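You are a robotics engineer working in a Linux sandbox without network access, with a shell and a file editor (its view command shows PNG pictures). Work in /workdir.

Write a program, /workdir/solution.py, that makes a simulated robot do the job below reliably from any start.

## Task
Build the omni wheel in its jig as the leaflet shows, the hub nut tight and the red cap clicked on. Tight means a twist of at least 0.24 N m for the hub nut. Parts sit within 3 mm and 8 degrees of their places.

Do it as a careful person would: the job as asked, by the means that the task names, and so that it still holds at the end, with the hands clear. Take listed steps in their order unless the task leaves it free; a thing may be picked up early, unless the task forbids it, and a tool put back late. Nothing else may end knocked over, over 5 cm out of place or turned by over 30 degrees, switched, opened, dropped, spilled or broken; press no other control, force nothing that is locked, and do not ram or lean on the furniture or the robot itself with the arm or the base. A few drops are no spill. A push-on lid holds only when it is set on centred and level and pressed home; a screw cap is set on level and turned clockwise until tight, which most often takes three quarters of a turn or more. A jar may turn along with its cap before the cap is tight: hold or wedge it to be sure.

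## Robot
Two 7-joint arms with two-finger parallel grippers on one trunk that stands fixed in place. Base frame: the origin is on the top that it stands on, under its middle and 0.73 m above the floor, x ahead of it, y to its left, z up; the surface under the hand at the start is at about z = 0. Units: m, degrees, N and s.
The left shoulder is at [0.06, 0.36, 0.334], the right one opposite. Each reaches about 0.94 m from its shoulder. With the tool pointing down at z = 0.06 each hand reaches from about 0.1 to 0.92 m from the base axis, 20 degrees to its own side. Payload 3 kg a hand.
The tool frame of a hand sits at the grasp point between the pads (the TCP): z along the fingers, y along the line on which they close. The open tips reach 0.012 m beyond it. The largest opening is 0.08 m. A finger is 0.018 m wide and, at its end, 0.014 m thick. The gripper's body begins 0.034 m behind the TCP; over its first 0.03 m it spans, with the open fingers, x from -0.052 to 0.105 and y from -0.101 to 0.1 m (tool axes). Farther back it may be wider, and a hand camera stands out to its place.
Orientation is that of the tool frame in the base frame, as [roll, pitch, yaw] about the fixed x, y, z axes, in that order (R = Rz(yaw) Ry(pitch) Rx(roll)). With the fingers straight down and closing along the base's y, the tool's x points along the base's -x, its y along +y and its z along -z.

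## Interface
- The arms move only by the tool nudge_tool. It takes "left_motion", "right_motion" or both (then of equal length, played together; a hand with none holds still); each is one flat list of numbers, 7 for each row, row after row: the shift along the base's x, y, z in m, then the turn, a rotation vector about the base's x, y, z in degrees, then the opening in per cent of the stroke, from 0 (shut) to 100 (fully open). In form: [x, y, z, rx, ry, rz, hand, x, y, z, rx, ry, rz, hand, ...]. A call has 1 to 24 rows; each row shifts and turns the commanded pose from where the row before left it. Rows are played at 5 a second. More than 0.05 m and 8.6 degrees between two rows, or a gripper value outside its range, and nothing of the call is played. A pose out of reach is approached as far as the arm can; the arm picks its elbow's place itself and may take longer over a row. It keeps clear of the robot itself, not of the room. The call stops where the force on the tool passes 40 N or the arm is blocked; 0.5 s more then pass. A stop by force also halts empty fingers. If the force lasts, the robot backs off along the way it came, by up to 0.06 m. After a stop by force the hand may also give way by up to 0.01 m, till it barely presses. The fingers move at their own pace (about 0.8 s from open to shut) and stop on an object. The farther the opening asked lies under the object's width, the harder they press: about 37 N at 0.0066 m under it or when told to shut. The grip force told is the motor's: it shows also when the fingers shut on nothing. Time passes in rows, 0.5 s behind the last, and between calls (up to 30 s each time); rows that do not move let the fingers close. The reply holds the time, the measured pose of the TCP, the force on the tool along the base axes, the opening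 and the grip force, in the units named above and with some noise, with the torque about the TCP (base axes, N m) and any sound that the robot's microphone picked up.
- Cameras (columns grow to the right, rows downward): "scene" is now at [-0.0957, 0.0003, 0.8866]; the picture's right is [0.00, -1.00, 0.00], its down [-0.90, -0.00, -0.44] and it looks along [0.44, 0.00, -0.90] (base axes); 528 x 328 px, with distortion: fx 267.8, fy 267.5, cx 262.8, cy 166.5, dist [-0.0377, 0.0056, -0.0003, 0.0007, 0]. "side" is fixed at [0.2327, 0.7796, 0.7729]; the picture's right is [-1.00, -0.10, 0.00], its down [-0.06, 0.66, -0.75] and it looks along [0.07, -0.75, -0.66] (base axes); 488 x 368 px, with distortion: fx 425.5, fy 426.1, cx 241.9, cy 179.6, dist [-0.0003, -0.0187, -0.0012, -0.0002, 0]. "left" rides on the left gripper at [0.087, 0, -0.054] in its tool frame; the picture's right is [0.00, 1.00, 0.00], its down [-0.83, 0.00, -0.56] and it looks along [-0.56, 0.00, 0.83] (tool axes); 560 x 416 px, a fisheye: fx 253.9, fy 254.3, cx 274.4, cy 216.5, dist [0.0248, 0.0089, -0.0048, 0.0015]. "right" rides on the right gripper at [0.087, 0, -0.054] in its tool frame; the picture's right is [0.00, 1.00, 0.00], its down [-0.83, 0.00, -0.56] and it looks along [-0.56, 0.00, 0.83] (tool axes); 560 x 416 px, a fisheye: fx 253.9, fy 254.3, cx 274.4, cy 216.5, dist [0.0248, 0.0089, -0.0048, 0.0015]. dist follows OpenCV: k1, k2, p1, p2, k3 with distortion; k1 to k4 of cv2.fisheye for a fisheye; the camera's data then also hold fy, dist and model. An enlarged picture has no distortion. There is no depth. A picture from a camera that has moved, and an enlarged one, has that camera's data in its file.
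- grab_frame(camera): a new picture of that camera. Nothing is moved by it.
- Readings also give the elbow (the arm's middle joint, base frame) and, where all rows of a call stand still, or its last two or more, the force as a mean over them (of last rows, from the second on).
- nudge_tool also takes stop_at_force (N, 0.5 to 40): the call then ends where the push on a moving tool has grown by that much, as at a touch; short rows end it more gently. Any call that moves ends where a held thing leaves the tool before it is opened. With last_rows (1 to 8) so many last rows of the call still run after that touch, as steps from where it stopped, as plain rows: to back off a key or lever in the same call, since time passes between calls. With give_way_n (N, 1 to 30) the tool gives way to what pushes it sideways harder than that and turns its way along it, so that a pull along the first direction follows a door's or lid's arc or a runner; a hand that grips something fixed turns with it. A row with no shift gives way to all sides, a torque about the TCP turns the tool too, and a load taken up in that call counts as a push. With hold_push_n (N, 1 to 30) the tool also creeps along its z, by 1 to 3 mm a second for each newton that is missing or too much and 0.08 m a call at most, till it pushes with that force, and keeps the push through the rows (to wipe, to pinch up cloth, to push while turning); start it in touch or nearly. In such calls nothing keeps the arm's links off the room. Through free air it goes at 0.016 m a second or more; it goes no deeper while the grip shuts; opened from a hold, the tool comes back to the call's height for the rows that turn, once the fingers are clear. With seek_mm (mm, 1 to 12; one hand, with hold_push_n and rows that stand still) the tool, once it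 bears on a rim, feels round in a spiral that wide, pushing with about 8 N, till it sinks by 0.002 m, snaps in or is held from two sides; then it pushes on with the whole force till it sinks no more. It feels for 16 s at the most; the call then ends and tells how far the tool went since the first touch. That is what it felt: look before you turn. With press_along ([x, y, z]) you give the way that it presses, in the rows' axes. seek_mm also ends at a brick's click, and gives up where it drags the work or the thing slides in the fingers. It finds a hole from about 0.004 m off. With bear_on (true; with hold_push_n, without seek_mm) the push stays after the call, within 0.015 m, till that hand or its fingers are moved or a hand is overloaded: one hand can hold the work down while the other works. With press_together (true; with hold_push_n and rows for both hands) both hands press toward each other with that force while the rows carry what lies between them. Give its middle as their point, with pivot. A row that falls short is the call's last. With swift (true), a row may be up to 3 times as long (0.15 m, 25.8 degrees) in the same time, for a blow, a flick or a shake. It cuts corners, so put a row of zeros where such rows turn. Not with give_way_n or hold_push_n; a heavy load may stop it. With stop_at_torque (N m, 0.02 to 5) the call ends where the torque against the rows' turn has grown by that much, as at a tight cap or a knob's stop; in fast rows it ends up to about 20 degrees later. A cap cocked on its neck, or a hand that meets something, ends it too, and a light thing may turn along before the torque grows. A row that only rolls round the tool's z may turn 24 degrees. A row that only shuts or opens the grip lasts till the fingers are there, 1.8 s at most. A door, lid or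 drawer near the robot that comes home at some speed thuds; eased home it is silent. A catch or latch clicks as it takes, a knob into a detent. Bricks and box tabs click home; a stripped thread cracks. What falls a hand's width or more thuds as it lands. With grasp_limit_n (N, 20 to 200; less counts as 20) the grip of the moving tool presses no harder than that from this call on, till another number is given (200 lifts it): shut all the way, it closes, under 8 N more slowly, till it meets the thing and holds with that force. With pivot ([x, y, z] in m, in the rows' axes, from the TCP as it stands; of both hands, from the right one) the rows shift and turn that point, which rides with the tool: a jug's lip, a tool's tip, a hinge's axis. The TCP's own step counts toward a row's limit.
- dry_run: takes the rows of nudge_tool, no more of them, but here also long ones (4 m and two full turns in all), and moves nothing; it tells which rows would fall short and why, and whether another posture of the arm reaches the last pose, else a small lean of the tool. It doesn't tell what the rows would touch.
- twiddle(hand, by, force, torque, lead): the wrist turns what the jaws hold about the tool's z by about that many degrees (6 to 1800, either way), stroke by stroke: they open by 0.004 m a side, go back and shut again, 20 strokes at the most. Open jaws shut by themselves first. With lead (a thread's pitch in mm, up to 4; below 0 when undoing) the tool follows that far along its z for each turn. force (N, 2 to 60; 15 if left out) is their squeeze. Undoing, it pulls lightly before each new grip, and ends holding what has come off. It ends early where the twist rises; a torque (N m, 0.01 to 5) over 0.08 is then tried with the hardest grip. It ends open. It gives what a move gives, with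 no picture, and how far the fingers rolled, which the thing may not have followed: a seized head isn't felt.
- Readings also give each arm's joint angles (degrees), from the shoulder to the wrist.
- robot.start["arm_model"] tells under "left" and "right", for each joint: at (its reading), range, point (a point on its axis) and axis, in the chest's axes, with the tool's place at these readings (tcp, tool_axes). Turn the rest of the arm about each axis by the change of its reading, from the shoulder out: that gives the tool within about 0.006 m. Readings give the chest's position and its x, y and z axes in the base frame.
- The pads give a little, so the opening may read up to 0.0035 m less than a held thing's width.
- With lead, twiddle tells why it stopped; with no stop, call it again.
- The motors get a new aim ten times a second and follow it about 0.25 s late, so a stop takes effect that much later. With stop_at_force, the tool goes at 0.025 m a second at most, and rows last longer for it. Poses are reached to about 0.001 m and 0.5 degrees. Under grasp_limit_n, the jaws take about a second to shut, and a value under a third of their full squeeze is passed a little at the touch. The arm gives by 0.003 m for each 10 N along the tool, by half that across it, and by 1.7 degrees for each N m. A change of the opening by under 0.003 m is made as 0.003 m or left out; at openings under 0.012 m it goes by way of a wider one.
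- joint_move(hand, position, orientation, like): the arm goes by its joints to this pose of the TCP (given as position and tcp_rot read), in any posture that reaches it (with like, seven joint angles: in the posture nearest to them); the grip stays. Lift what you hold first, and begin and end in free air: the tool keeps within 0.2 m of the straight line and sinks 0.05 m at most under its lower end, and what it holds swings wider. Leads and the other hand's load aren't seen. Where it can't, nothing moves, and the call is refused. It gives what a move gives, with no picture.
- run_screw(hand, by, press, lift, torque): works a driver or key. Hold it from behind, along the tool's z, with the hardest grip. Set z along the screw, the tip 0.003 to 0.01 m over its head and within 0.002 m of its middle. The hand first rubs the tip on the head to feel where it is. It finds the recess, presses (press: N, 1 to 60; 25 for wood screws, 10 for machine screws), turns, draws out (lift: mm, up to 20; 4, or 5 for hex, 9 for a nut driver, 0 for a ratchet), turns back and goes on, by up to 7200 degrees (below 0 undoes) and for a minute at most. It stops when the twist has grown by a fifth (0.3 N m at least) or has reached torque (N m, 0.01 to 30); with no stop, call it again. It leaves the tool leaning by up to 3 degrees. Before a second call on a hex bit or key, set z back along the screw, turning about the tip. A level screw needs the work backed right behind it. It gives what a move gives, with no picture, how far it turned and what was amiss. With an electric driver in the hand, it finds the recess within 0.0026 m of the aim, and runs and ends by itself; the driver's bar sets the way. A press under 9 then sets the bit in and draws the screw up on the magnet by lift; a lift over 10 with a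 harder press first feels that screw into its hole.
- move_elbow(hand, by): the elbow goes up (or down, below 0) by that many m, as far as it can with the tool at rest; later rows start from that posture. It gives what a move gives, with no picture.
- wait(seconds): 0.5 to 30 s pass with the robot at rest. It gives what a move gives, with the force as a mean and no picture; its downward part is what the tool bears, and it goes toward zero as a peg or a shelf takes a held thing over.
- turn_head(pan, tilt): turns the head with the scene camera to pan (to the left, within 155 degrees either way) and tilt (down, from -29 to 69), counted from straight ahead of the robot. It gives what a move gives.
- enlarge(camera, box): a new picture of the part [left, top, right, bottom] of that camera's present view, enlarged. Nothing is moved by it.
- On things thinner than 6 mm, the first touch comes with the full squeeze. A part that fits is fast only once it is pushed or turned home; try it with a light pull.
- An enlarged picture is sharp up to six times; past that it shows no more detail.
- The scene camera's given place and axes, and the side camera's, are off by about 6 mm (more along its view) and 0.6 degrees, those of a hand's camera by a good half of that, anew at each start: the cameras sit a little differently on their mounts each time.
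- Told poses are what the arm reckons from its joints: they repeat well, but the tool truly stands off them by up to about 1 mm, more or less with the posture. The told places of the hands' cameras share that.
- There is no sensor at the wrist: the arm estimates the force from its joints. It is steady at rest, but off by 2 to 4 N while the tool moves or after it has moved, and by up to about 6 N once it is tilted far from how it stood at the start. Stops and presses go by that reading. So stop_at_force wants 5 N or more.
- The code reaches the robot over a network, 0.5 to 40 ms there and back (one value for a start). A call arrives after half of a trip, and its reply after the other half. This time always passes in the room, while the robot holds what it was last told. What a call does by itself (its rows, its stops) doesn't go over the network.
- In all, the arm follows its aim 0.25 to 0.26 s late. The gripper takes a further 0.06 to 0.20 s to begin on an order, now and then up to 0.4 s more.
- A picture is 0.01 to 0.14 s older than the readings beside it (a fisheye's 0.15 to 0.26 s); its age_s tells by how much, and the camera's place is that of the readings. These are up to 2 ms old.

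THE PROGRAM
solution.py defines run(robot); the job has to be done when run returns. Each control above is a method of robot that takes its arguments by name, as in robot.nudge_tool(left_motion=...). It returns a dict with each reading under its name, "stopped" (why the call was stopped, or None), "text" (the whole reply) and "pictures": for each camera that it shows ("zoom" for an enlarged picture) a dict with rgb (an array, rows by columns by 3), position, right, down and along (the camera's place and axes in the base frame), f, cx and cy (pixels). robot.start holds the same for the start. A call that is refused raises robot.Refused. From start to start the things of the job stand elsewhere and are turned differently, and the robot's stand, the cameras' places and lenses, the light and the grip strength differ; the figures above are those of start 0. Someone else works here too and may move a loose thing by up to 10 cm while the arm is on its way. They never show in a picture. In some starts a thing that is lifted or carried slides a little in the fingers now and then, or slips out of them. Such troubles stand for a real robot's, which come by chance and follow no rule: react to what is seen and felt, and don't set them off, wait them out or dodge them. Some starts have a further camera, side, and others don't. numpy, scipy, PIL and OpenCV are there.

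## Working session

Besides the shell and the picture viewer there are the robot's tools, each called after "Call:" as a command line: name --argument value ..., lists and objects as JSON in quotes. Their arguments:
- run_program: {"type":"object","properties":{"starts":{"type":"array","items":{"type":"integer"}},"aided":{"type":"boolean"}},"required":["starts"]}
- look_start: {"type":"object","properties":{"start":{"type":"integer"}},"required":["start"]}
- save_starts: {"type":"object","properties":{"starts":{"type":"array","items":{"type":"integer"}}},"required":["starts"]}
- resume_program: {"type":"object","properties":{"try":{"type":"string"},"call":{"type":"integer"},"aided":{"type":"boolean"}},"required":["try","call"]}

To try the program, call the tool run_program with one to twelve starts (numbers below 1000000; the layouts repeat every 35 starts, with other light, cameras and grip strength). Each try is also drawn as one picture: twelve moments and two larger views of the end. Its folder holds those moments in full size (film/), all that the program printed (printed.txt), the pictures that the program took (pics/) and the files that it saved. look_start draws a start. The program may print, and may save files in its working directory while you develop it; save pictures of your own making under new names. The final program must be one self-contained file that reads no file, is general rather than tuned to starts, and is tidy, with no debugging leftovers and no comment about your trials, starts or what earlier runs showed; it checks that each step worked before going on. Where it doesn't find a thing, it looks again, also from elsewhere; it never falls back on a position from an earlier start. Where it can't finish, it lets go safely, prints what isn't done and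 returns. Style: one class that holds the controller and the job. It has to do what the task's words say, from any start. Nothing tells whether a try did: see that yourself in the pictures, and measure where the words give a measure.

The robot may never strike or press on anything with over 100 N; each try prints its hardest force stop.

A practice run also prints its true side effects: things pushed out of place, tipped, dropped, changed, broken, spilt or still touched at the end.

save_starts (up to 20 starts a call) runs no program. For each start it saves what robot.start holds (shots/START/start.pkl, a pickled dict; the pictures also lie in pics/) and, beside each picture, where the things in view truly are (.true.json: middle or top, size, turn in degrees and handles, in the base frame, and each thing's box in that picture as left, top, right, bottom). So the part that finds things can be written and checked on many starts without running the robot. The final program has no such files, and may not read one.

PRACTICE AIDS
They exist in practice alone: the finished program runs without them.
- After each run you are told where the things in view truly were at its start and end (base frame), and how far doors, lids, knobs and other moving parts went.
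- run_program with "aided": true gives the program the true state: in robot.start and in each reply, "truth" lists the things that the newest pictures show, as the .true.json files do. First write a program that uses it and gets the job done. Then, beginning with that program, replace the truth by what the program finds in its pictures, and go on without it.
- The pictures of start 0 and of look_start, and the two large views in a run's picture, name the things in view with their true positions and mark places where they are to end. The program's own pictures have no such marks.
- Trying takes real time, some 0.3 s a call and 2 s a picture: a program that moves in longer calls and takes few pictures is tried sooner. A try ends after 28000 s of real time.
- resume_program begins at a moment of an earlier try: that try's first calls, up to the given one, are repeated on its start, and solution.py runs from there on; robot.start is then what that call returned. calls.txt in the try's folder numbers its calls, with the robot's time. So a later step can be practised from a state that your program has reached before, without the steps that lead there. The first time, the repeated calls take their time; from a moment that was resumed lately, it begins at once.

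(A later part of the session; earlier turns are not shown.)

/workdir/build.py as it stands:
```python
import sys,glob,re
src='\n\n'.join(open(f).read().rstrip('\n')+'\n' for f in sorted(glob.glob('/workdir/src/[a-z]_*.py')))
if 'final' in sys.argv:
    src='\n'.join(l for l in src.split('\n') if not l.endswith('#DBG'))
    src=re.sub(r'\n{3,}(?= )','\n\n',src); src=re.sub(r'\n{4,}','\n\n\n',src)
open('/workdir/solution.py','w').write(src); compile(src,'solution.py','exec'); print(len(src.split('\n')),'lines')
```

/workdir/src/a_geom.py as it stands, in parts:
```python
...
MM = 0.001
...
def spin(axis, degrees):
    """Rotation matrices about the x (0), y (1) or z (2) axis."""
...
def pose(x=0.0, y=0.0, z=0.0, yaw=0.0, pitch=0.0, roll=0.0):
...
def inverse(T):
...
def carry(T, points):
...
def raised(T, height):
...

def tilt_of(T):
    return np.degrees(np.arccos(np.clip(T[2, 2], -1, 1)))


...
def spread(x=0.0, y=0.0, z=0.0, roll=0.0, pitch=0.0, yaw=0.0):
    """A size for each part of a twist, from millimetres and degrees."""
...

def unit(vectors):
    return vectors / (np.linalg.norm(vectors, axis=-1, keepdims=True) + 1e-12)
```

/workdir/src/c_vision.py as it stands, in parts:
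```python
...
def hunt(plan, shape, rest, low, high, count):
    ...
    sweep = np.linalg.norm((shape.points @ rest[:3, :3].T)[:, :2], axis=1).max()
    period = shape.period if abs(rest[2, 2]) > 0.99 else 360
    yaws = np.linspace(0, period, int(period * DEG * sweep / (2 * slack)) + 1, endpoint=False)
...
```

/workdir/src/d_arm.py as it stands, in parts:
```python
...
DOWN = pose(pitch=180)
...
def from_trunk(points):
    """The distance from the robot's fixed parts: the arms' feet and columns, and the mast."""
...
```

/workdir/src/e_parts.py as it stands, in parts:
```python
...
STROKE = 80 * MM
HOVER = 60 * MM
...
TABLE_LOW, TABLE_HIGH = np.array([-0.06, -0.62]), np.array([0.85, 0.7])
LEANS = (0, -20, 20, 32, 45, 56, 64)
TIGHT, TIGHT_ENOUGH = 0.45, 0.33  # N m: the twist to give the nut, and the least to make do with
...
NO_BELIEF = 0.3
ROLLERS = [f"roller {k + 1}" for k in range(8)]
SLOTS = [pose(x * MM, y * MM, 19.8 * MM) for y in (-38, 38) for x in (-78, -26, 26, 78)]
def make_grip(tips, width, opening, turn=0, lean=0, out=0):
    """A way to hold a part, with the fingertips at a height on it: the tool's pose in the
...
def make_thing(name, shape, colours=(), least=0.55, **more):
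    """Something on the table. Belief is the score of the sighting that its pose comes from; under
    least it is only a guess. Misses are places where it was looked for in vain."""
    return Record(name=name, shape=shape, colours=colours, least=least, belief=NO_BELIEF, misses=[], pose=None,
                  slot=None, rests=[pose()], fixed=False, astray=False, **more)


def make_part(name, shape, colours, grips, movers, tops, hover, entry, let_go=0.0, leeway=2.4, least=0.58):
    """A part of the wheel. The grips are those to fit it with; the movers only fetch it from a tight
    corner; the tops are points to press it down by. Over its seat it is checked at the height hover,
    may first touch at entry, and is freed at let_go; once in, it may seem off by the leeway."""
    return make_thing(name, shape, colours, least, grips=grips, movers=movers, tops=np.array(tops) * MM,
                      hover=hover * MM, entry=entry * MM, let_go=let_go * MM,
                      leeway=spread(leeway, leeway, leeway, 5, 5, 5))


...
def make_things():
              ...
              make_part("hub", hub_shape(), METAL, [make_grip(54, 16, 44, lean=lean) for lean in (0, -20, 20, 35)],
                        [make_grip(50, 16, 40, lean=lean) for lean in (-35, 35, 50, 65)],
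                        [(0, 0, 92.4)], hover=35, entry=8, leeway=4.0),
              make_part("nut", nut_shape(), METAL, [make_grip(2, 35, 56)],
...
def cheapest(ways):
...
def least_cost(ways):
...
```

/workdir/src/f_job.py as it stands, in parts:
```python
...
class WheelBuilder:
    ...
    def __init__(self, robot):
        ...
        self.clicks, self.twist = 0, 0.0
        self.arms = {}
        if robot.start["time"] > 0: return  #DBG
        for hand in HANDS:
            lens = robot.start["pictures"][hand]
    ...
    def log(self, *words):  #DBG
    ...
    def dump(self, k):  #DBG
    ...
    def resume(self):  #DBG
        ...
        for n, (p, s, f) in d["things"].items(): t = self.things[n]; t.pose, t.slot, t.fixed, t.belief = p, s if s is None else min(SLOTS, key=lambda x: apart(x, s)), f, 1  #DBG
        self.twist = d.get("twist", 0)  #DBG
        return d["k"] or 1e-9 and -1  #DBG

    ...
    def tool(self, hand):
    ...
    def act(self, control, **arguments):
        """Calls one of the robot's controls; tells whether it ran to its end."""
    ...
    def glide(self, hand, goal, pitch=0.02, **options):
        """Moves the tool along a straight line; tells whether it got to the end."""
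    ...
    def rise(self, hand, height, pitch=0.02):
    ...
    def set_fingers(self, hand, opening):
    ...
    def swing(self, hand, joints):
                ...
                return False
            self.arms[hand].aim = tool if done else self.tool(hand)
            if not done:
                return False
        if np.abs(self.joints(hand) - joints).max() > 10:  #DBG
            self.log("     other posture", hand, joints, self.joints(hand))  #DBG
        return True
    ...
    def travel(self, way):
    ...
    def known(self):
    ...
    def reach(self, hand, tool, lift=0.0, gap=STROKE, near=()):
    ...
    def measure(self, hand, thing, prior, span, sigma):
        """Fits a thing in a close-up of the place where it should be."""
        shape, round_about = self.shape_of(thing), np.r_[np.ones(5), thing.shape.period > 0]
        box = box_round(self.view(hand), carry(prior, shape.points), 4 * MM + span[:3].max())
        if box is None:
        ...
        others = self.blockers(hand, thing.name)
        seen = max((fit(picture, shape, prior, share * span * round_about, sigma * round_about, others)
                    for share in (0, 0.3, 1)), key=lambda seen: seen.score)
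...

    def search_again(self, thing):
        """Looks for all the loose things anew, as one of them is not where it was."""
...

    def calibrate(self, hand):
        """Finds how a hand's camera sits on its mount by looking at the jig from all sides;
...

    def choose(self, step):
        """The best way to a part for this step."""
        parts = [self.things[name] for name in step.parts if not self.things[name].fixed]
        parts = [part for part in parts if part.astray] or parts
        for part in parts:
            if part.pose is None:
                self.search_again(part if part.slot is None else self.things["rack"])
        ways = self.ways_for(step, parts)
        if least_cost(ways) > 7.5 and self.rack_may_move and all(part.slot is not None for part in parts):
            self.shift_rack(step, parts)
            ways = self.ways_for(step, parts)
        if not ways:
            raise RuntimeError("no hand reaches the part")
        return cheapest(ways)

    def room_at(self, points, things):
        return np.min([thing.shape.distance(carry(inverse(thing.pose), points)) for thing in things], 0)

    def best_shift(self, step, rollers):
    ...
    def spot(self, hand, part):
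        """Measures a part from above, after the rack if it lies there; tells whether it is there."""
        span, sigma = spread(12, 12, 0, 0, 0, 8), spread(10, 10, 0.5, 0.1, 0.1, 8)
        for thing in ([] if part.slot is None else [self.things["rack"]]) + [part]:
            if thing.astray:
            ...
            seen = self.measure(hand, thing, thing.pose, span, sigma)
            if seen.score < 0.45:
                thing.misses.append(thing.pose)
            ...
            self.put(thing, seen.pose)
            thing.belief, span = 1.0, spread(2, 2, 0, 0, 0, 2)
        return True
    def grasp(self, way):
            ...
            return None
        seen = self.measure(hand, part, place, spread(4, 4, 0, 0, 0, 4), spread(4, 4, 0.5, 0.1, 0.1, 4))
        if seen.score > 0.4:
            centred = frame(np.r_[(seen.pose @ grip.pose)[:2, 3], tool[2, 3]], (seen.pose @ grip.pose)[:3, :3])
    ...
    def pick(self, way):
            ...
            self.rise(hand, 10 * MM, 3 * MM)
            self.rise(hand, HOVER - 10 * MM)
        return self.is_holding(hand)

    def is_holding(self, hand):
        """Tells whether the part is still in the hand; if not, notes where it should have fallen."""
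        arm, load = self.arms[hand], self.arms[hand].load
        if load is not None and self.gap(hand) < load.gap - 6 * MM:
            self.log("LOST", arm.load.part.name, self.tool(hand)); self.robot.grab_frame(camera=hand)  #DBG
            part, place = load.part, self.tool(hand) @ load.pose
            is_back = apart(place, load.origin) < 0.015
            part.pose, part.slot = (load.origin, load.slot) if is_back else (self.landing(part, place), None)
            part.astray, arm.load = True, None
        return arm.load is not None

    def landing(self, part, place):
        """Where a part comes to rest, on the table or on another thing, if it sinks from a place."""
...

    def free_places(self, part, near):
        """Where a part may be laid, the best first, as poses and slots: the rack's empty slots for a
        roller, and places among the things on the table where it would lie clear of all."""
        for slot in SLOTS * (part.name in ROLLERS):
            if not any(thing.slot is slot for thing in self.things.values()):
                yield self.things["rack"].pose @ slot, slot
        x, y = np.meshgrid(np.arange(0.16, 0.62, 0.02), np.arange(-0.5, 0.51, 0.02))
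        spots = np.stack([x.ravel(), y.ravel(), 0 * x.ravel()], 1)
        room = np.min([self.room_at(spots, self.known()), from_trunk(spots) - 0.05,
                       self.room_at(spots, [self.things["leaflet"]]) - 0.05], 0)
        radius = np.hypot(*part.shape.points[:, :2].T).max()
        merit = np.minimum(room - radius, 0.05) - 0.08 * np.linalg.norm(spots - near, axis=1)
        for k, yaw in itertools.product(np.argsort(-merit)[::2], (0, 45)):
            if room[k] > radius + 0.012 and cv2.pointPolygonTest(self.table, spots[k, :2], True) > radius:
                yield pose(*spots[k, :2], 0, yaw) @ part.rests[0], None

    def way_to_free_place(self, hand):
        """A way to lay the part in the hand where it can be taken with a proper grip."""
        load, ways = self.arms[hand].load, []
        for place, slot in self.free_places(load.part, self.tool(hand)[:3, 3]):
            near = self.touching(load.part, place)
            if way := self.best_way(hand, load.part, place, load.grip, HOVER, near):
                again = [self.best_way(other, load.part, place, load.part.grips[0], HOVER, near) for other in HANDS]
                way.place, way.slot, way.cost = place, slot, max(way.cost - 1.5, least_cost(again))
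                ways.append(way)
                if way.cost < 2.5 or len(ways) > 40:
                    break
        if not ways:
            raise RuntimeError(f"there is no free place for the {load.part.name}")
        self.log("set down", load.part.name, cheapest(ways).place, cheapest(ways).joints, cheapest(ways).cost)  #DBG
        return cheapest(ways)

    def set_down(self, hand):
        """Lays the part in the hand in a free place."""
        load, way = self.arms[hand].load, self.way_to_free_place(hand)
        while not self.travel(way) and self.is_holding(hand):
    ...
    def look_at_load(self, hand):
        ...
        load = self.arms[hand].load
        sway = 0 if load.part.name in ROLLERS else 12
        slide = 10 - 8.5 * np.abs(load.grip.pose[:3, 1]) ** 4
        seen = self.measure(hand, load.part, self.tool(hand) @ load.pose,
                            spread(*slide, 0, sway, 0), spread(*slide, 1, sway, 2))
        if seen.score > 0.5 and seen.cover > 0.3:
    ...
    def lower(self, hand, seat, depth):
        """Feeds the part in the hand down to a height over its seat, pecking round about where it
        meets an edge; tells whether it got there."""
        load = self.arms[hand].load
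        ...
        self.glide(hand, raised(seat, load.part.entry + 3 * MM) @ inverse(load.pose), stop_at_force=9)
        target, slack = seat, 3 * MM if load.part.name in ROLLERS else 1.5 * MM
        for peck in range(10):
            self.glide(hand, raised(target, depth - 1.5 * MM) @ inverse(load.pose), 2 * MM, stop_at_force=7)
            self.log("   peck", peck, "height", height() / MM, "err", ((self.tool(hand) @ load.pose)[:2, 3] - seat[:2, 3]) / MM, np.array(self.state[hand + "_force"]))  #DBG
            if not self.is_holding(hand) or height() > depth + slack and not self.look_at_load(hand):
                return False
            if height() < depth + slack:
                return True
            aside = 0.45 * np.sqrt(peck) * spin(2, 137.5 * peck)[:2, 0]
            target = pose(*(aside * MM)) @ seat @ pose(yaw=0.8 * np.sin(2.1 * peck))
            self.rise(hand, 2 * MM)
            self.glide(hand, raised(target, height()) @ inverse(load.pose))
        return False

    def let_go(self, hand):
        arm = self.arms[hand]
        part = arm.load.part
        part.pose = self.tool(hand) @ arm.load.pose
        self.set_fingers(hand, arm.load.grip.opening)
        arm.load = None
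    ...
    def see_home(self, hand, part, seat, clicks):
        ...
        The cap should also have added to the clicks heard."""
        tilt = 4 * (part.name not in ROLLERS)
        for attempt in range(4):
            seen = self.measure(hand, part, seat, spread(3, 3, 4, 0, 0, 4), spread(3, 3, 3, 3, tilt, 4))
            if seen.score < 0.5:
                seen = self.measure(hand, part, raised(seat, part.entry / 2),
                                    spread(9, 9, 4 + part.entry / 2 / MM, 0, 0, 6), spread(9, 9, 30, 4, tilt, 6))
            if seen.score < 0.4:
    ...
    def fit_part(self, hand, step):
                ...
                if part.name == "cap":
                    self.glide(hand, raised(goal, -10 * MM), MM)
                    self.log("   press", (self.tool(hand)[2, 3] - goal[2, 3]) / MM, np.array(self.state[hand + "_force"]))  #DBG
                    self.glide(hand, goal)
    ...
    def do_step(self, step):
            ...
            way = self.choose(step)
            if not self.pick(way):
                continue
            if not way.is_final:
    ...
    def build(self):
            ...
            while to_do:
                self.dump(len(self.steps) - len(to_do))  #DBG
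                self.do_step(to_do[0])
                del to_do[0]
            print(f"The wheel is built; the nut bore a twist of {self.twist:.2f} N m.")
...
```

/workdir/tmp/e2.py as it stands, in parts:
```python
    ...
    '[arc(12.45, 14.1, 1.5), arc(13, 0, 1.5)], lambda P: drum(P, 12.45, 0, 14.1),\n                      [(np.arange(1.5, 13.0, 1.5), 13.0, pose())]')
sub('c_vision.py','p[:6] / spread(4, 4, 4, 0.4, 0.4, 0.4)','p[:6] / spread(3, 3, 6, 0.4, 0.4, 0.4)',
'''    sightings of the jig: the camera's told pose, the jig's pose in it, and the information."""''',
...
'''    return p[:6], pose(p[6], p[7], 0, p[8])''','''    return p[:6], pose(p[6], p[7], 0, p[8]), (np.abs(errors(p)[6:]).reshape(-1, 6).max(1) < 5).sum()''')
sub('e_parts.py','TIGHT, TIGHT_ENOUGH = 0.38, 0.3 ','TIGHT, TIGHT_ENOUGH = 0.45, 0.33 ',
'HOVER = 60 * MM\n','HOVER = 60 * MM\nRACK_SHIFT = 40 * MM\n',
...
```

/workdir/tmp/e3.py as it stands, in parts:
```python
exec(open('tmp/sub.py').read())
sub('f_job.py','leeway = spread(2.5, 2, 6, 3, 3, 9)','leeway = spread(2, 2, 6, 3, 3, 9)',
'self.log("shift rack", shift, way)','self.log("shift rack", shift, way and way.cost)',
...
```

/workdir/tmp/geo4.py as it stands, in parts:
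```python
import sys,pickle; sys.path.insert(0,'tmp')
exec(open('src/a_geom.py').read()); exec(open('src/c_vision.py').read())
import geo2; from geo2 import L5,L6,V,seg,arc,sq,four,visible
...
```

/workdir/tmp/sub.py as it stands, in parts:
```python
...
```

View /workdir/tmp/m.jpg

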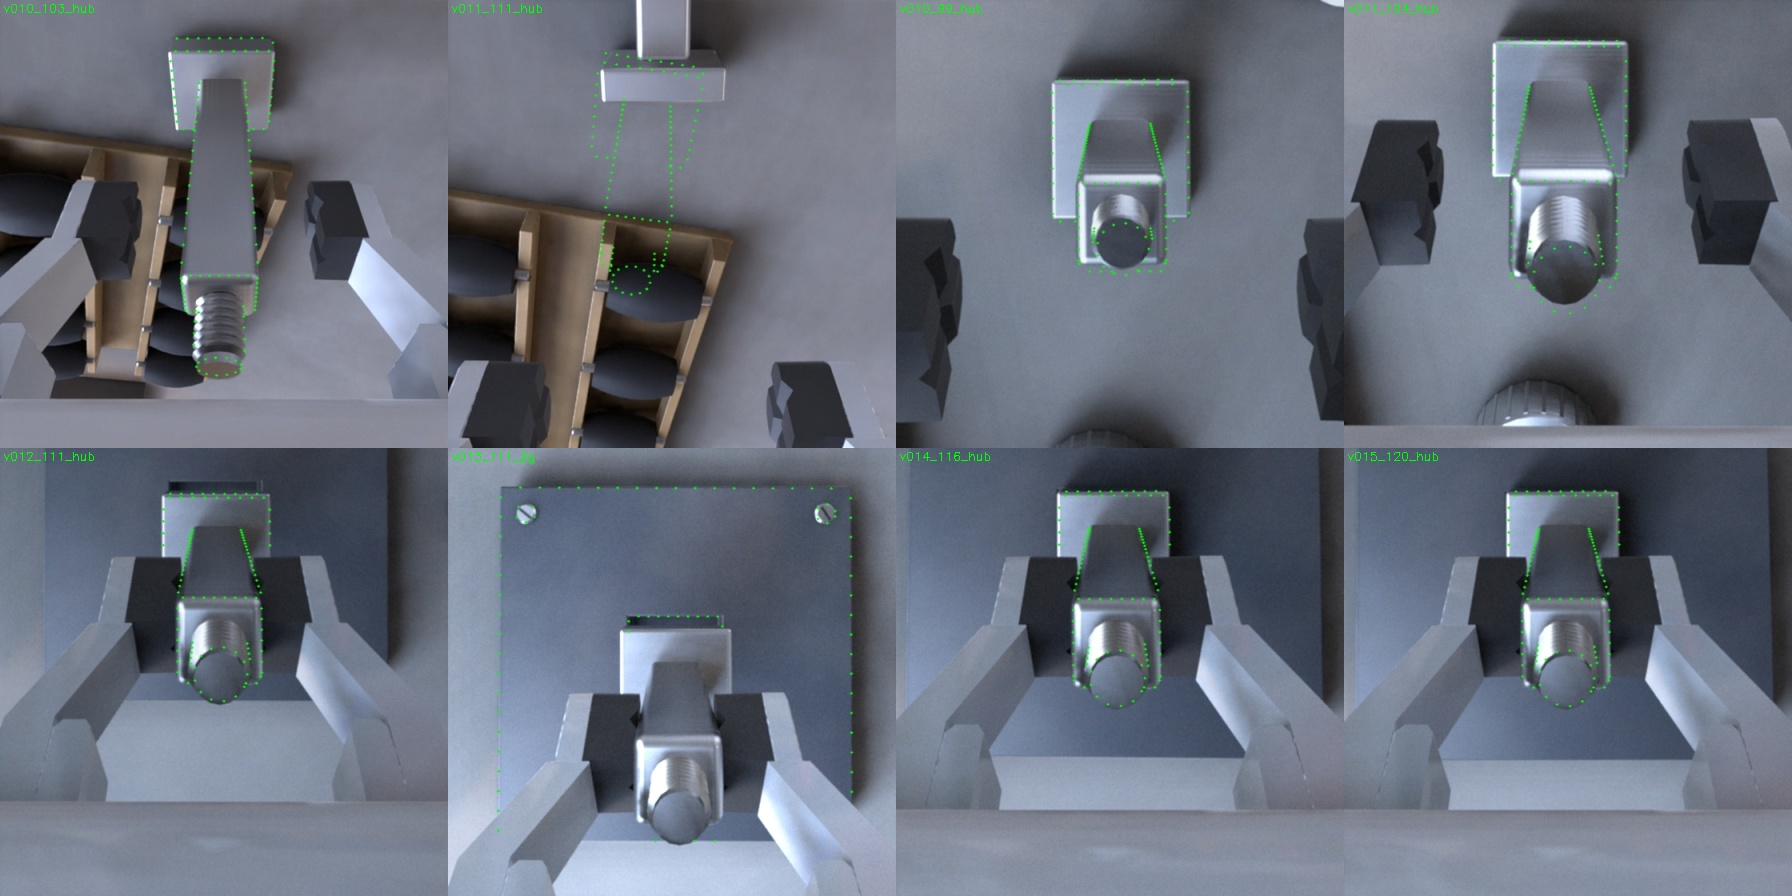

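```bash
cd /workdir && grep -A3 LOST runs/019_start34/log.txt runs/023_start97/log.txt | grep -v refused| cut -c1-170; for d in 019_start34 023_start97 024_start107; do grep grab_frame runs/$d/calls.txt | head -4 | tr '\n' ';'; ls runs/$d/pics | grep -v "zoom\|json\|scene" | tr '\n' ' '; echo; done
```

```text
runs/019_start34/log.txt: 356.7 LOST yellow carrier (244.9 354.2 75.5 | -179.8 -0.1 33.9)
runs/019_start34/log.txt- 365.0       hits rack 0.72g(215 -219 67) 0.51g(205 -241 67) 0.51g(235 -171 67)
runs/019_start34/log.txt- 365.0       hits yellow cover 0.86y(412 382 62) 0.60y(244 359 34) 0.33g(210 100 2)
runs/019_start34/log.txt- 365.0       hits yellow carrier 0.76y(242 357 34) 0.32g(61 -309 53) 0.31g(-27 -342 76)
--
runs/023_start97/log.txt: 100.4 LOST hub (137.4 -83.0 126.1 | 179.7 0.2 27.8)
runs/023_start97/log.txt- 100.4 pick hub left (137.6 -83.9 65.9 | 179.9 0.1 27.8) [57 6.8 22.2 147.1 -5.7 26.6 -68] 1.15
runs/023_start97/log.txt- 104.3    see hub (136.1 -83.2 0.5 | 0.2 -0.8 -151.5) off [0.9 -1.4 0.7 0.1 -0.7 0.6] score 0.82 cover 1.00
runs/023_start97/log.txt- 109.4    see hub (135.8 -83.4 0.3 | 0.2 -0.7 -151.6) off [0.4 -0 -0.3 0 0 -0.1] score 0.58 cover 1.00
7 8.8 s grab_frame;292 356.7 s grab_frame;299 365.0 s grab_frame;000_left.png 000_right.png 000_side.png 328_right.png 
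7 8.6 s grab_frame;70 100.4 s grab_frame;445 543.6 s grab_frame;000_left.png 000_right.png 000_side.png 084_left.png 
7 8.0 s grab_frame;77 108.0 s grab_frame;88 121.4 s grab_frame;000_left.png 000_right.png 000_side.png 092_right.png 
```

```bash
cd /workdir && python3 tmp/mm.py tmp/m.jpg 3 1.0 runs/019_start34/pics/328_right.png runs/023_start97/pics/084_left.png runs/024_start107/pics/092_right.png
```

```text
(no output)
```

View /workdir/tmp/m.jpg

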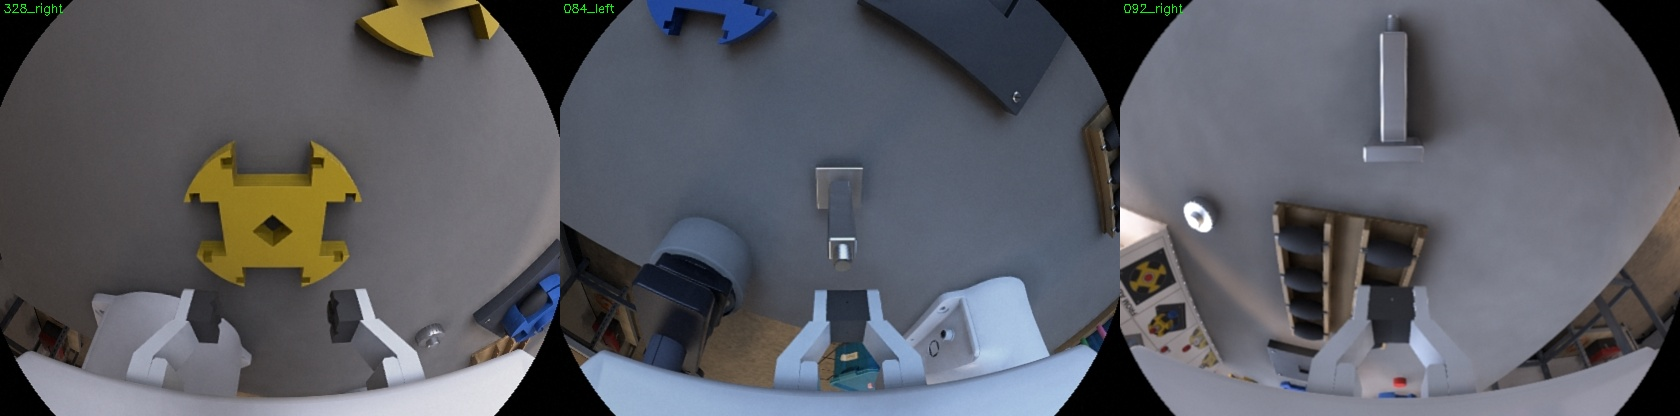

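```bash
cd /workdir && cp -r src old/src4 && python3 - <<'EOF'
exec(open('tmp/sub.py').read())
sub('a_geom.py',
'''def unit(vectors):''','''def table_spread(place, across, up, tilt, turn):
    """A spread in the axes of a thing that stands or lies at a place, from sizes in the table's axes."""
    is_up = np.abs(place[2, :3]) > 0.7
    return spread(*np.where(is_up, up, across), *np.where(is_up, turn, tilt))


def unit(vectors):''')
sub('e_parts.py',
'''LEANS = (0, -20''','''TABLE_GRID = list(itertools.product((0.2, 0.45, 0.7), (0, -0.25, 0.25, -0.5, 0.5)))
LEANS = (0, -20''',
'''    least it is only a guess. Misses are places where it was looked for in vain."""
    return Record(name=name, shape=shape, colours=colours, least=least, belief=NO_BELIEF, misses=[], pose=None,
                  slot=None, rests=[pose()], fixed=False, astray=False, **more)
''','''    least it is only a guess. Misses are places where it was looked for in vain. Rests are the
    ways in which it may lie, the proper one first."""
    return Record(name=name, shape=shape, colours=colours, least=least, belief=NO_BELIEF, misses=[], pose=None,
                  slot=None, rests=[pose()], fixed=False, astray=False, **more)
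''',
'''def make_part(name, shape, colours, grips, movers, tops, hover, entry, let_go=0.0, leeway=2.4, least=0.58):
    """A part of the wheel. The grips are those to fit it with; the movers only fetch it from a tight
    corner; the tops are points to press it down by. Over its seat it is checked at the height hover,
    may first touch at entry, and is freed at let_go; once in, it may seem off by the leeway."""
    return make_thing(name, shape, colours, least, grips=grips, movers=movers, tops=np.array(tops) * MM,
                      hover=hover * MM, entry=entry * MM, let_go=let_go * MM,
                      leeway=spread(leeway, leeway, leeway, 5, 5, 5))
''','''def make_part(name, shape, colours, grips, movers, tops, hover, entry, let_go=0.0, leeway=2.4, least=0.58, righters=()):
    """A part of the wheel. The grips are those to fit it with; the movers only fetch it from a tight
    corner, and the righters stand it up; the tops are points to press it down by. Over its seat it is
    checked at the height hover, may first touch at entry, and is freed at let_go; once in, it may
    seem off by the leeway."""
    return make_thing(name, shape, colours, least, grips=grips, movers=[*movers, *righters], righters=righters,
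                      tops=np.array(tops) * MM, hover=hover * MM, entry=entry * MM, let_go=let_go * MM,
                      leeway=spread(leeway, leeway, leeway, 5, 5, 5))
''',
'''                        [make_grip(50, 16, 40, lean=lean) for lean in (-35, 35, 50, 65)],
                        [(0, 0, 92.4)], hover=35, entry=8, leeway=4.0),''',
'''                        [make_grip(50, 16, 40, lean=-35)]
                        + [make_grip(35, 16, 40, lean=lean, out=4 * np.sign(lean)) for lean in (-130, -98, 98, 125)],
                        [(0, 0, 92.4)], hover=35, entry=8, leeway=4.0,
                        righters=[make_grip(48, 16, 40, lean=50, out=6), make_grip(40, 16, 40, lean=-75, out=-5)]),''')
sub('f_job.py',
'''            self.arms[hand].aim = tool if done else self.tool(hand)
            if not done:
                return False
''','''            self.arms[hand].aim = tool if done else self.tool(hand)
            if not done:
                self.check_load(hand)
                return False
''',
'''        shape, round_about = self.shape_of(thing), np.r_[np.ones(5), thing.shape.period > 0]
''','''        shape, telling = self.shape_of(thing), np.r_[np.ones(4), thing.name not in ROLLERS, thing.shape.period > 0]
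''',
'share * span * round_about, sigma * round_about, others)','share * span * telling, sigma * telling, others)',
'''        sway = 0 if load.part.name in ROLLERS else 12
''','',
'spread(*slide, 0, sway, 0), spread(*slide, 1, sway, 2))','spread(*slide, 0, 12, 0), spread(*slide, 1, 12, 2))',
'''        tilt = 4 * (part.name not in ROLLERS)
''','',
'spread(3, 3, 3, 3, tilt, 4)','spread(3, 3, 3, 3, 4, 4)','spread(9, 9, 30, 4, tilt, 6)','spread(9, 9, 30, 4, 4, 6)',
'''        seen = self.measure(hand, part, place, spread(4, 4, 0, 0, 0, 4), spread(4, 4, 0.5, 0.1, 0.1, 4))
''','''        seen = self.measure(hand, part, place, table_spread(place, 4, 0, 0, 4), table_spread(place, 4, 0.5, 0.1, 4))
''',
'''                    self.glide(hand, raised(goal, -10 * MM), MM)
''','''                    self.glide(hand, raised(goal, -10 * MM), MM, stop_at_force=34)
''')
cut('f_job.py','    def search_again(self, thing):','    def calibrate(self, hand):','''    def look_near(self, thing, points):
        """Looks down round points of the table with a hand's camera till a thing is seen; tells whether it is."""
        for point in map(np.array, points):
            cameras = [pose(*point, 0.3, yaw) @ DOWN @ pose(pitch=-20) for yaw in range(0, 360, 45)]
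            way = cheapest([self.reach(hand, camera @ pose(*-self.arms[hand].mount[:3, 3]))
                            for hand in HANDS for camera in cameras])
            if way and self.travel(way):
                plan = self.plan_view(way.hand, self.view(way.hand), point - 0.16, point + 0.16, 2, MM)
                if not self.identify(plan, [thing.name], point - 0.15, point + 0.15):
                    return True
        return False

    def search_again(self, thing):
        """Looks for a thing that is not where it was: near by if it fell, then for all the loose
        things anew, and at last all over the table from close up."""
        thing.belief, thing.pose = NO_BELIEF, None
        last_place = [miss[:2, 3] for miss in thing.misses[:1]]
        if thing.astray and self.look_near(thing, last_place):
            return
        wanted = [other.name for other in self.things.values() if not other.fixed and other.slot is None]
        wanted.sort(key=lambda name: name != thing.name or len(thing.misses) < 3)
        if thing.name in self.survey(wanted) and self.look_round([thing.name]):
            self.look_near(thing, last_place + TABLE_GRID)
        if thing.pose is None:
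            raise RuntimeError(f"the {thing.name} is nowhere to be seen")

''')
cut('f_job.py','    def choose(self, step):','    def room_at(','''    def choose(self, step):
        """The best way to a part for this step, or None if a guess at its place has to be dropped."""
        parts = [self.things[name] for name in step.parts if not self.things[name].fixed]
        parts = [part for part in parts if part.astray] or parts
        for part in parts:
            if part.pose is None:
                self.search_again(part if part.slot is None else self.things["rack"])
        ways = self.ways_for(step, parts)
        if least_cost(ways) > 7.5 and self.rack_may_move and all(part.slot is not None for part in parts):
            self.shift_rack(step, parts)
            ways = self.ways_for(step, parts)
        if not ways:
            if parts[0].slot is not None or parts[0].belief > parts[0].least:
                raise RuntimeError("no hand reaches the part")
            parts[0].misses, parts[0].pose = parts[0].misses + [parts[0].pose] * 2, None
        return cheapest(ways)

''')
cut('f_job.py','''        span, sigma = spread(12, 12, 0, 0, 0, 8), spread(10, 10, 0.5, 0.1, 0.1, 8)
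''','''            if seen.score < 0.45:''','''        span, sigma = (12, 0, 0, 8), (10, 0.5, 0.1, 8)
        for thing in ([] if part.slot is None else [self.things["rack"]]) + [part]:
            if thing.astray:
                span, sigma = (15, 5, 0, 12), (15, 3, 4, 12)
            seen = self.measure(hand, thing, thing.pose, table_spread(thing.pose, *span), table_spread(thing.pose, *sigma))
''')
sub('f_job.py','thing.belief, span = 1.0, spread(2, 2, 0, 0, 0, 2)','thing.belief, span = 1.0, (2, 0, 0, 2)',
'''            if not self.pick(way):
                continue''','''            if not (way and self.pick(way)):
                continue''',
'''            self.rise(hand, HOVER - 10 * MM)
        return self.is_holding(hand)
''','''            self.rise(hand, HOVER - 10 * MM)
            self.test_drop(hand, part)  #DBG
        return self.check_load(hand)

    def test_drop(self, hand, part):  #DBG
        import os, json  #DBG
        if not hasattr(self, "drops"): self.drops = json.load(open("/workdir/tmp/drop.json")) if os.path.exists("/workdir/tmp/drop.json") else {}  #DBG
        key = part.name.split()[0] if part.name in ROLLERS else part.name  #DBG
        if self.drops.get(key, 0) > 0 and self.check_load(hand):  #DBG
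            self.drops[key] -= 1; arm = self.arms[hand]  #DBG
            side = self.random.uniform(-1, 1, 2) * self.drops.get("sway", 0) * MM  #DBG
            rows = [[*side, 0, 0, 0, 0, 100 * arm.load.grip.opening / STROKE]] * 3 + [[*-side, 0, 0, 0, 0, 100 * arm.load.grip.opening / STROKE]] * 3  #DBG
            self.act("nudge_tool", **{hand + "_motion": np.ravel(rows).tolist()}); self.set_fingers(hand, 0); self.act("wait", seconds=1)  #DBG
            self.log("TEST DROP", part.name)  #DBG
''',
'''    def is_holding(self, hand):
        """Tells whether the part is still in the hand; if not, notes where it should have fallen."""''',
'''    def check_load(self, hand):
        """Tells whether the hand still holds a part; if that fell, notes where it should have landed."""''',
'''self.robot.grab_frame(camera=hand)  #DBG''','''cv2.imwrite("lost_%d_%s.jpg" % (self.state["time"], arm.load.part.name.replace(" ", "_")), self.robot.grab_frame(camera=hand)["pictures"][hand]["rgb"][:, :, ::-1])  #DBG''',
'self.is_holding','self.check_load',
'''        self.twist = d.get("twist", 0)  #DBG''','''        self.twist = d.get("twist", 0)  #DBG
        for hand in HANDS: self.arms[hand].aim = self.tool(hand)  #DBG''')
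cut('f_job.py','    def free_places(self, part, near):','    def set_down(self, hand):','''    def free_places(self, part, near):
        """Where a part may be laid, the best first, as poses and slots: the rack's empty slots for a
        roller, and places among the things on the table where it would lie clear of all."""
        for slot in SLOTS * (part.name in ROLLERS):
            if not any(thing.slot is slot for thing in self.things.values()):
                yield self.things["rack"].pose @ slot, slot
        x, y = np.meshgrid(np.arange(0.16, 0.62, 0.02), np.arange(-0.5, 0.51, 0.02))
        spots = np.stack([x.ravel(), y.ravel(), 0 * x.ravel()], 1)
        room = np.min([self.room_at(spots, self.known()), from_trunk(spots) - 0.05,
                       self.room_at(spots, [self.things["leaflet"]]) - 0.05], 0)
        radii = [np.hypot(*carry(rest, part.shape.points)[:, :2].T).max() for rest in part.rests]
        merit = np.minimum(room - radii[0], 0.05) - 0.08 * np.linalg.norm(spots - near, axis=1)
        for k, (rest, radius) in itertools.product(np.argsort(-merit)[::2], zip(part.rests, radii)):
            if room[k] > radius + 0.012 and cv2.pointPolygonTest(self.table, spots[k, :2], True) > radius:
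                for yaw in (0, 45) if is_upright(rest) else self.random.uniform(0, 360, 2):
                    yield pose(*spots[k, :2], 0, yaw) @ rest, None

    def way_to_free_place(self, hand):
        """A way to lay the part in the hand where it can be taken with a proper grip, or else stood up."""
        load, ways = self.arms[hand].load, []
        for place, slot in self.free_places(load.part, self.tool(hand)[:3, 3]):
            near = self.touching(load.part, place)
            if way := self.best_way(hand, load.part, place, load.grip, HOVER, near):
                grips, toll = (load.part.grips[:1], 0) if is_upright(place) else (load.part.righters, 8)
                again = [self.best_way(other, load.part, place, grip, HOVER, near) for other in HANDS for grip in grips]
                way.place, way.slot, way.cost = place, slot, max(way.cost - 1.5, least_cost(again)) + toll
                ways.append(way)
                if way.cost < 2.5 or len(ways) > 40:
                    break
        if not ways:
            raise RuntimeError(f"there is no free place for the {load.part.name}")
        self.log("set down", load.part.name, cheapest(ways).place, cheapest(ways).joints, cheapest(ways).cost)  #DBG
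        return cheapest(ways)

''')
sub('a_geom.py','''def tilt_of(T):
    return np.degrees(np.arccos(np.clip(T[2, 2], -1, 1)))
''','''def is_upright(T):
    return T[2, 2] > 0.9
''')
sub('c_vision.py','period = shape.period if abs(rest[2, 2]) > 0.99 else 360','period = shape.period if is_upright(rest) else 360')
cut('f_job.py','''        target, slack = seat, 3 * MM if''','''    def let_go(self, hand):''','''        target, slack = seat, 3 * MM if load.part.name in ROLLERS else 1.5 * MM
        centre, lowest, count = seat, np.inf, 0
        for peck in range(14):
            self.glide(hand, raised(target, depth - 1.5 * MM) @ inverse(load.pose), 2 * MM, stop_at_force=7)
            self.log("   peck", peck, "height", height() / MM, "err", ((self.tool(hand) @ load.pose)[:2, 3] - seat[:2, 3]) / MM, np.array(self.state[hand + "_force"]))  #DBG
            if not self.check_load(hand) or height() > depth + slack and not self.look_at_load(hand):
                return False
            if height() < depth + slack:
                return True
            if height() < lowest - 0.6 * MM:
                centre, lowest, count = target, height(), 0
            count += 1
            aside = 0.5 * np.sqrt(count) * spin(2, 137.5 * peck)[:2, 0]
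            target = pose(*(aside * MM)) @ centre @ pose(yaw=0.8 * np.sin(2.1 * peck))
            self.rise(hand, 2 * MM)
            self.glide(hand, raised(target, height()) @ inverse(load.pose))
        return False

''')
sub('f_job.py','''        """Feeds the part in the hand down to a height over its seat, pecking round about where it
        meets an edge; tells whether it got there."""''','''        """Feeds the part in the hand down to a height over its seat. Where it meets an edge, it pecks
        round the spot at which it sank deepest. Tells whether it got there."""''')
EOF
grep -n "tilt_of\|is_holding" src/*.py tmp/fake.py; python3 build.py; cat tmp/fake.py | head -60
```

```text
1719 lines
"""kinematic fake: python3 tmp/fake.py layouts... [move=N]"""
import sys,pickle,time,glob,os,copy
os.chdir('/workdir')
for f in sorted(glob.glob('/workdir/src/[a-z]_*.py')): exec(open(f).read())
LAY=pickle.load(open('tmp/layouts.pkl','rb'))
LAY[22].setdefault('nut',pose(.13,-.49))
os.makedirs('/tmp/fk',exist_ok=True); os.chdir('/tmp/fk')
class Fake:
    class Refused(Exception): pass
    def __init__(s,lay):
        s.start=pickle.load(open(f'/workdir/shots/{lay}/start.pkl','rb')); s.q={h:np.array(s.start[h+'_joint angles']) for h in HANDS}; s.g={h:.08 for h in HANDS}; s.t=0
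        s.T=make_things(); s.P=dict(LAY[lay]); s.held={h:None for h in HANDS}; s.notes=[]
        for n in ROLLERS: s.P[n]=s.P['rack']@s.T[n].slot
        s.start={**s.start,**s.reply()}
    def reply(s,**k):
        d=dict(time=s.t,stopped=None,text='every row is in reach')
        for h in HANDS:
            T=forward(h,s.q[h])[0]
            if s.held[h] and s.held[h][0]=='rack':
                for n in ROLLERS:
                    if s.P[n][2,3]<.022: s.P[n]=T@s.held[h][1]@inverse(s.P['rack'])@s.P[n]
            if s.held[h]: s.P[s.held[h][0]]=T@s.held[h][1]
            d.update({h+'_position':T[:3,3],h+'_tcp_rot':Rotation.from_matrix(T[:3,:3]).as_euler('xyz',degrees=True),h+'_joint angles':s.q[h],h+'_finger_gap':s.g[h],h+'_gripper_force':0.,h+'_force':[0,0,0.],h+'_ft_torque':[0,0,0.]})
        d.update(k); return d
    def wait(s,seconds): s.t+=seconds; return s.reply()
    def turn_head(s,**k): return s.reply()
    def grab_frame(s,**k): return s.reply()
    def dry_run(s,**k): return s.reply()
    def joint_move(s,hand,position,orientation,like): s.t+=1+np.abs(s.q[hand]-like).max()/60; s.q[hand]=np.array(like); return s.reply()
    def nudge_tool(s,left_motion=None,right_motion=None,**k):
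        h='left' if left_motion else 'right'; R=np.reshape(left_motion or right_motion,(-1,7)); T=forward(h,s.q[h])[0]
        for r in R:
            T=frame(T[:3,3]+r[:3],Rotation.from_rotvec(r[3:6],degrees=True).as_matrix()@T[:3,:3]); s.t+=.2
            if np.abs(r[:6]).max()>1e-6:
                C=np.concatenate([postures(h,T),solve_arm(h,T,s.q[h][6]+np.linspace(-3,3,13)).reshape(-1,7)]); C=C[((C>LOWEST)&(C<HIGHEST)).all(1)]
                c=np.abs(C-s.q[h]).max(1) if len(C) else np.array([999])
                if c.min()>25: s.notes.append('jump%d@%s'%(c.min(),T[:3,3].round(2)))
                if len(C): s.q[h]=C[c.argmin()]
        s.t+=.5; o=R[-1,6]*.0008
        if s.held[h] and o>s.g[h]:
            n=s.held[h][0]; s.held[h]=None; s.P[n]=raised(s.P[n],-s.fall(n))
        if not s.held[h]:
            s.g[h]=o
            if o==0:
                for n,t in s.T.items():
                    for g in getattr(t,'grips',[])+getattr(t,'movers',[]):
                        if any(is_within(L@g.pose,T,spread(3,3,3,4,4,16 if not t.shape.period else 4)) for L in likenesses(t.shape,s.P[n])):
                            s.held[h]=(n,inverse(T)@s.P[n]); s.g[h]=g.width-.001
        return s.reply()
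    def fall(s,n): return getattr(s.T[n],'let_go',0) if s.P[n][2,3]>.02 else 0
def solve_mount(S,g): return np.zeros(6),g,4
class B(WheelBuilder):
    def dump(s,k): pass
    def log(s,*w):
        if w[0] in('pick','set down','FAILED','fit'): s.ev.append(w)
        if w[0]=='FAILED': print(w,file=sys.stderr)
        if VERB: WheelBuilder.log(s,*w)
    def measure(s,hand,thing,prior,span,sigma):
        box=box_round(s.view(hand),carry(prior,thing.shape.points),4*MM+span[:3].max())
        if box is None: raise RuntimeError('not facing '+thing.name)
```

Call:
resume_program --try "024_start107" --call 62

```text
start 107: the program ran to its end; ended at 929 s after 598 calls; force stops 0; side effects: none; picture: runs/025_start107/film.png
truly, at the start (base frame, m): wheel hub middle [0.741, -0.075, 0.046], turned -75.0 degrees; roller carrier middle [0.194, -0.222, 0.008], turned -7.0 degrees; wheel roller middle [0.523, -0.099, 0.02], turned 4.0 degrees; wheel roller middle [0.575, -0.095, 0.02], turned 4.0 degrees; wheel roller middle [0.627, -0.092, 0.02], turned 4.0 degrees; wheel roller middle [0.679, -0.089, 0.02], turned 4.0 degrees; carrier cover middle [0.155, 0.005, 0.01], turned -173.0 degrees; roller carrier middle [0.011, -0.169, 0.008], turned 8.0 degrees; wheel roller middle [0.518, -0.023, 0.02], turned 4.0 degrees; wheel roller middle [0.57, -0.019, 0.02], turned 4.0 degrees; wheel roller middle [0.622, -0.016, 0.02], turned 4.0 degrees; wheel roller middle [0.674, -0.013, 0.02], turned 4.0 degrees; carrier cover middle [0.08, 0.164, 0.01], turned 18.0 degrees; hub nut middle [0.662, 0.103, 0.011], turned 17.0 degrees; hub cap middle [0.332, -0.195, 0.007], turned 176.0 degrees; wheel leaflet middle [0.422, 0.278, 0.133], turned -4.0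 degrees
truly, at the end (base frame, m): wheel hub middle [0.35, -0.02, 0.054], turned -90.0 degrees; roller carrier middle [0.35, -0.02, 0.026], turned 0.0 degrees; wheel roller middle [0.309, -0.021, 0.031], turned 180.0 degrees; wheel roller middle [0.35, 0.021, 0.031], turned 90.0 degrees; wheel roller middle [0.379, -0.05, 0.066], turned -45.0 degrees; wheel roller middle [0.32, 0.009, 0.066], turned -45.0 degrees; carrier cover middle [0.35, -0.02, 0.044], turned 180.0 degrees; roller carrier middle [0.35, -0.02, 0.062], turned 135.0 degrees; wheel roller middle [0.35, -0.062, 0.031], turned -90.0 degrees; wheel roller middle [0.392, -0.021, 0.031], turned 0.0 degrees; wheel roller middle [0.321, -0.05, 0.066], turned 45.0 degrees; wheel roller middle [0.38, 0.009, 0.066], turned 45.0 degrees; carrier cover middle [0.35, -0.02, 0.08], turned -45.0 degrees; hub nut middle [0.35, -0.02, 0.1], turned -25.0 degrees; hub cap middle [0.35, -0.02, 0.11], turned -167.0 degrees
The wheel is built; the nut bore a twist of 0.44 N m.
```

```bash
cd /workdir && grep -v "refused\|chi\|stopped: stopped.*touch" runs/025_start107/log.txt | awk '/STEP blue carrier/{exit} {print}' | cut -c1-180 | head -60; python3 tmp/mm.py tmp/m.jpg 5 0.65 $(ls runs/025_start107/v0*hub.jpg | head -14) $(ls runs/025_start107/plan*.jpg | head -1)
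```

```text
  90.6 dump 0
  90.6 STEP hub
  90.6 pick hub right (731.4 -74.2 66.0 | 180.0 -0.0 9.3) [23.1 45.8 -0 80.7 0 53.5 -166.3] 1.42
  99.8    see hub (741.3 -76.0 0.4 | 0.1 0.0 14.2) off [9.5 -3.3 0.4 0.1 0 4.9] score 0.59 cover 1.00
 104.9    see hub (741.0 -75.9 0.7 | -0.1 -0.1 -165.6) off [0.2 -0.1 0.2 -0 -0 0.1] score 0.71 cover 1.00
 106.7    gap 15.80 26.00
 109.2      stopped: (741.6 -76.2 126.1 | 180.0 0.1 14.1) stopped in row 3 (right hand): the held thing left the tool; the commanded pose is now the measured one
 109.2 LOST hub (741.6 -76.2 126.1 | 180.0 0.1 14.1)
 109.2 pick hub right (741.3 -76.0 66.4 | -179.9 0.0 14.2) [22.5 47.5 0.2 77.6 -0.1 54.9 -171.6] 0.81
 112.9    see hub (742.3 -75.5 2.0 | -0.2 -0.8 -165.6) off [-1.2 -0.2 1.5 -0.1 -0.8 0.2] score 0.76 cover 1.00
 118.4    see hub (741.9 -75.7 1.3 | -0.2 -0.8 -165.9) off [0.5 0.1 -0.7 0 0 -0.3] score 0.72 cover 1.00
 120.2    gap 15.80 25.90
 122.6 fit hub right (349.8 -20.4 74.0 | 180.0 0.0 -0.0) [49.5 8.5 -0 147.8 0 23.7 -130.4] 0.49
 128.1    see hub (349.6 -21.0 42.2 | -0.3 0.4 179.2) off [0 0.3 -0.6 -0.2 0.6 -1.1] score 0.72 cover 0.88
 128.1    see jig (349.7 -20.6 -0.1 | -0.1 0.0 0.0) off [-0.1 -0.2 -0.1 -0.1 0 0] score 0.81 cover 0.83
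 133.1    peck 0 height 1.02 err [0.5 0.7] [1.2 -0.2 1.5]
 136.2    see hub (351.1 -20.5 9.9 | -0.1 -0.0 -179.5) off [-1.4 -0.1 2 -0.2 -0 0.5] score 0.71 cover 0.93
 137.6 dump 1
```

View /workdir/tmp/m.jpg

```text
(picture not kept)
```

```bash
cd /workdir && python3 - <<'EOF'
exec(open('tmp/sub.py').read())
sub('f_job.py',
'''        import os, json  #DBG
        if not hasattr(self, "drops"): self.drops = json.load(open("/workdir/tmp/drop.json")) if os.path.exists("/workdir/tmp/drop.json") else {}  #DBG
''','',
'''        self.arms = {}
''','''        self.arms = {}
        import os, json; self.drops = json.load(open("/workdir/tmp/drop.json")) if os.path.exists("/workdir/tmp/drop.json") else {}  #DBG
''',
'''        for hand in HANDS: self.arms[hand].aim = self.tool(hand)  #DBG''','''        for hand in HANDS: self.arms[hand].aim = self.tool(hand)  #DBG
        for n in self.drops.get("astray", []): self.things[n].astray = True  #DBG''',
'''                self.dump(len(self.steps) - len(to_do))  #DBG
''','''                self.dump(len(self.steps) - len(to_do))  #DBG
                if len(self.steps) - len(to_do) >= self.drops.get("until", 99): break  #DBG
''')
EOF
python3 build.py; cp runs/024_start107/state_89.6.pkl runs/024_start107/state_108.0.pkl; echo '{"astray":["hub"],"until":1}' > tmp/drop.json
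```

```text
1720 lines
```

Call:
resume_program --try "024_start107" --call 77

```text
start 107: the program ran to its end; ended at 141 s after 29 calls; force stops 0; side effects: none; picture: runs/026_start107/film.png
truly, at the start (base frame, m): wheel hub middle [0.741, -0.075, 0.046], turned -75.0 degrees; roller carrier middle [0.194, -0.222, 0.008], turned -7.0 degrees; wheel roller middle [0.523, -0.099, 0.02], turned 4.0 degrees; wheel roller middle [0.575, -0.095, 0.02], turned 4.0 degrees; wheel roller middle [0.627, -0.092, 0.02], turned 4.0 degrees; wheel roller middle [0.679, -0.089, 0.02], turned 4.0 degrees; carrier cover middle [0.155, 0.005, 0.01], turned -173.0 degrees; roller carrier middle [0.011, -0.169, 0.008], turned 8.0 degrees; wheel roller middle [0.518, -0.023, 0.02], turned 4.0 degrees; wheel roller middle [0.57, -0.019, 0.02], turned 4.0 degrees; wheel roller middle [0.622, -0.016, 0.02], turned 4.0 degrees; wheel roller middle [0.674, -0.013, 0.02], turned 4.0 degrees; carrier cover middle [0.08, 0.164, 0.01], turned 18.0 degrees; hub nut middle [0.662, 0.103, 0.011], turned 17.0 degrees; hub cap middle [0.332, -0.195, 0.007], turned 176.0 degrees; wheel leaflet middle [0.422, 0.278, 0.133], turned -4.0 degrees
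truly, at the end (base frame, m): wheel hub middle [0.35, -0.02, 0.054], turned -89.0 degrees; roller carrier middle [0.194, -0.222, 0.008], turned -7.0 degrees; wheel roller middle [0.523, -0.099, 0.02], turned 4.0 degrees; wheel roller middle [0.575, -0.095, 0.02], turned 4.0 degrees; wheel roller middle [0.627, -0.092, 0.02], turned 4.0 degrees; wheel roller middle [0.679, -0.089, 0.02], turned 4.0 degrees; carrier cover middle [0.155, 0.005, 0.01], turned -173.0 degrees; roller carrier middle [0.011, -0.169, 0.008], turned 8.0 degrees; wheel roller middle [0.518, -0.023, 0.02], turned 4.0 degrees; wheel roller middle [0.57, -0.019, 0.02], turned 4.0 degrees; wheel roller middle [0.622, -0.016, 0.02], turned 4.0 degrees; wheel roller middle [0.674, -0.013, 0.02], turned 4.0 degrees; carrier cover middle [0.08, 0.164, 0.01], turned 18.0 degrees; hub nut middle [0.662, 0.103, 0.011], turned 17.0 degrees; hub cap middle [0.332, -0.195, 0.007], turned 176.0 degrees; second right window handle middle [0.659, 0.579, 0.447], turned to 0.0 degrees (shut 0.0, open 90.0)
truly, parts that move: second right window handle turns from 0 (shut) to 90 (open) degrees: 0 at the start, 0 to 0 on the way, 0 at the end
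The wheel is built; the nut bore a twist of 0.00 N m.
```

```bash
cd /workdir && d=$(ls -d runs/*_start107 | tail -1); grep -v "refused\|chi\|stopped: stopped.*touch" $d/log.txt | cut -c1-180 | head -70; python3 tmp/mm.py tmp/m.jpg 5 0.65 $(ls $d/v0*.jpg | head -14) $(ls $d/plan*.jpg | head -1)
```

```text
 109.1 dump 0
 109.1 STEP hub
 109.1 pick hub right (731.4 -74.2 66.0 | 180.0 -0.0 9.3) [23.1 45.8 -0 80.7 0 53.5 -166.3] 0.82
 112.6    see hub (731.6 -74.5 1.7 | 0.2 0.7 9.2) off [0.1 -0.3 1.7 0.2 0.7 -0.1] score 0.75 cover 1.00
 118.1    see hub (731.1 -74.6 1.1 | -0.2 -0.7 -171.0) off [0.5 0 -0.6 0 -0 -0.2] score 0.74 cover 1.00
 119.4    gap 15.80 26.60
 121.9 fit hub right (349.8 -20.4 74.0 | 180.0 0.0 -0.0) [49.5 8.5 -0 147.8 0 23.7 -130.4] 0.45
 127.1    see hub (348.9 -21.1 42.2 | 0.0 0.5 179.0) off [0.2 0.5 -1.3 0 0.6 -1.3] score 0.68 cover 0.88
 127.1    see jig (349.6 -20.6 0.1 | -0.1 -0.0 0.0) off [-0.1 -0.2 0.1 -0.1 -0 0] score 0.83 cover 0.84
 132.0    peck 0 height 0.74 err [0.6 0.4] [1.2 -1.1 0.2]
 135.1    see hub (351.0 -20.7 9.9 | -0.1 0.0 -179.6) off [-1.3 0.2 1.8 -0.2 0 0.4] score 0.67 cover 0.93
 136.5 dump 1ls: cannot access 'runs/026_start107/plan*.jpg': No such file or directory
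```

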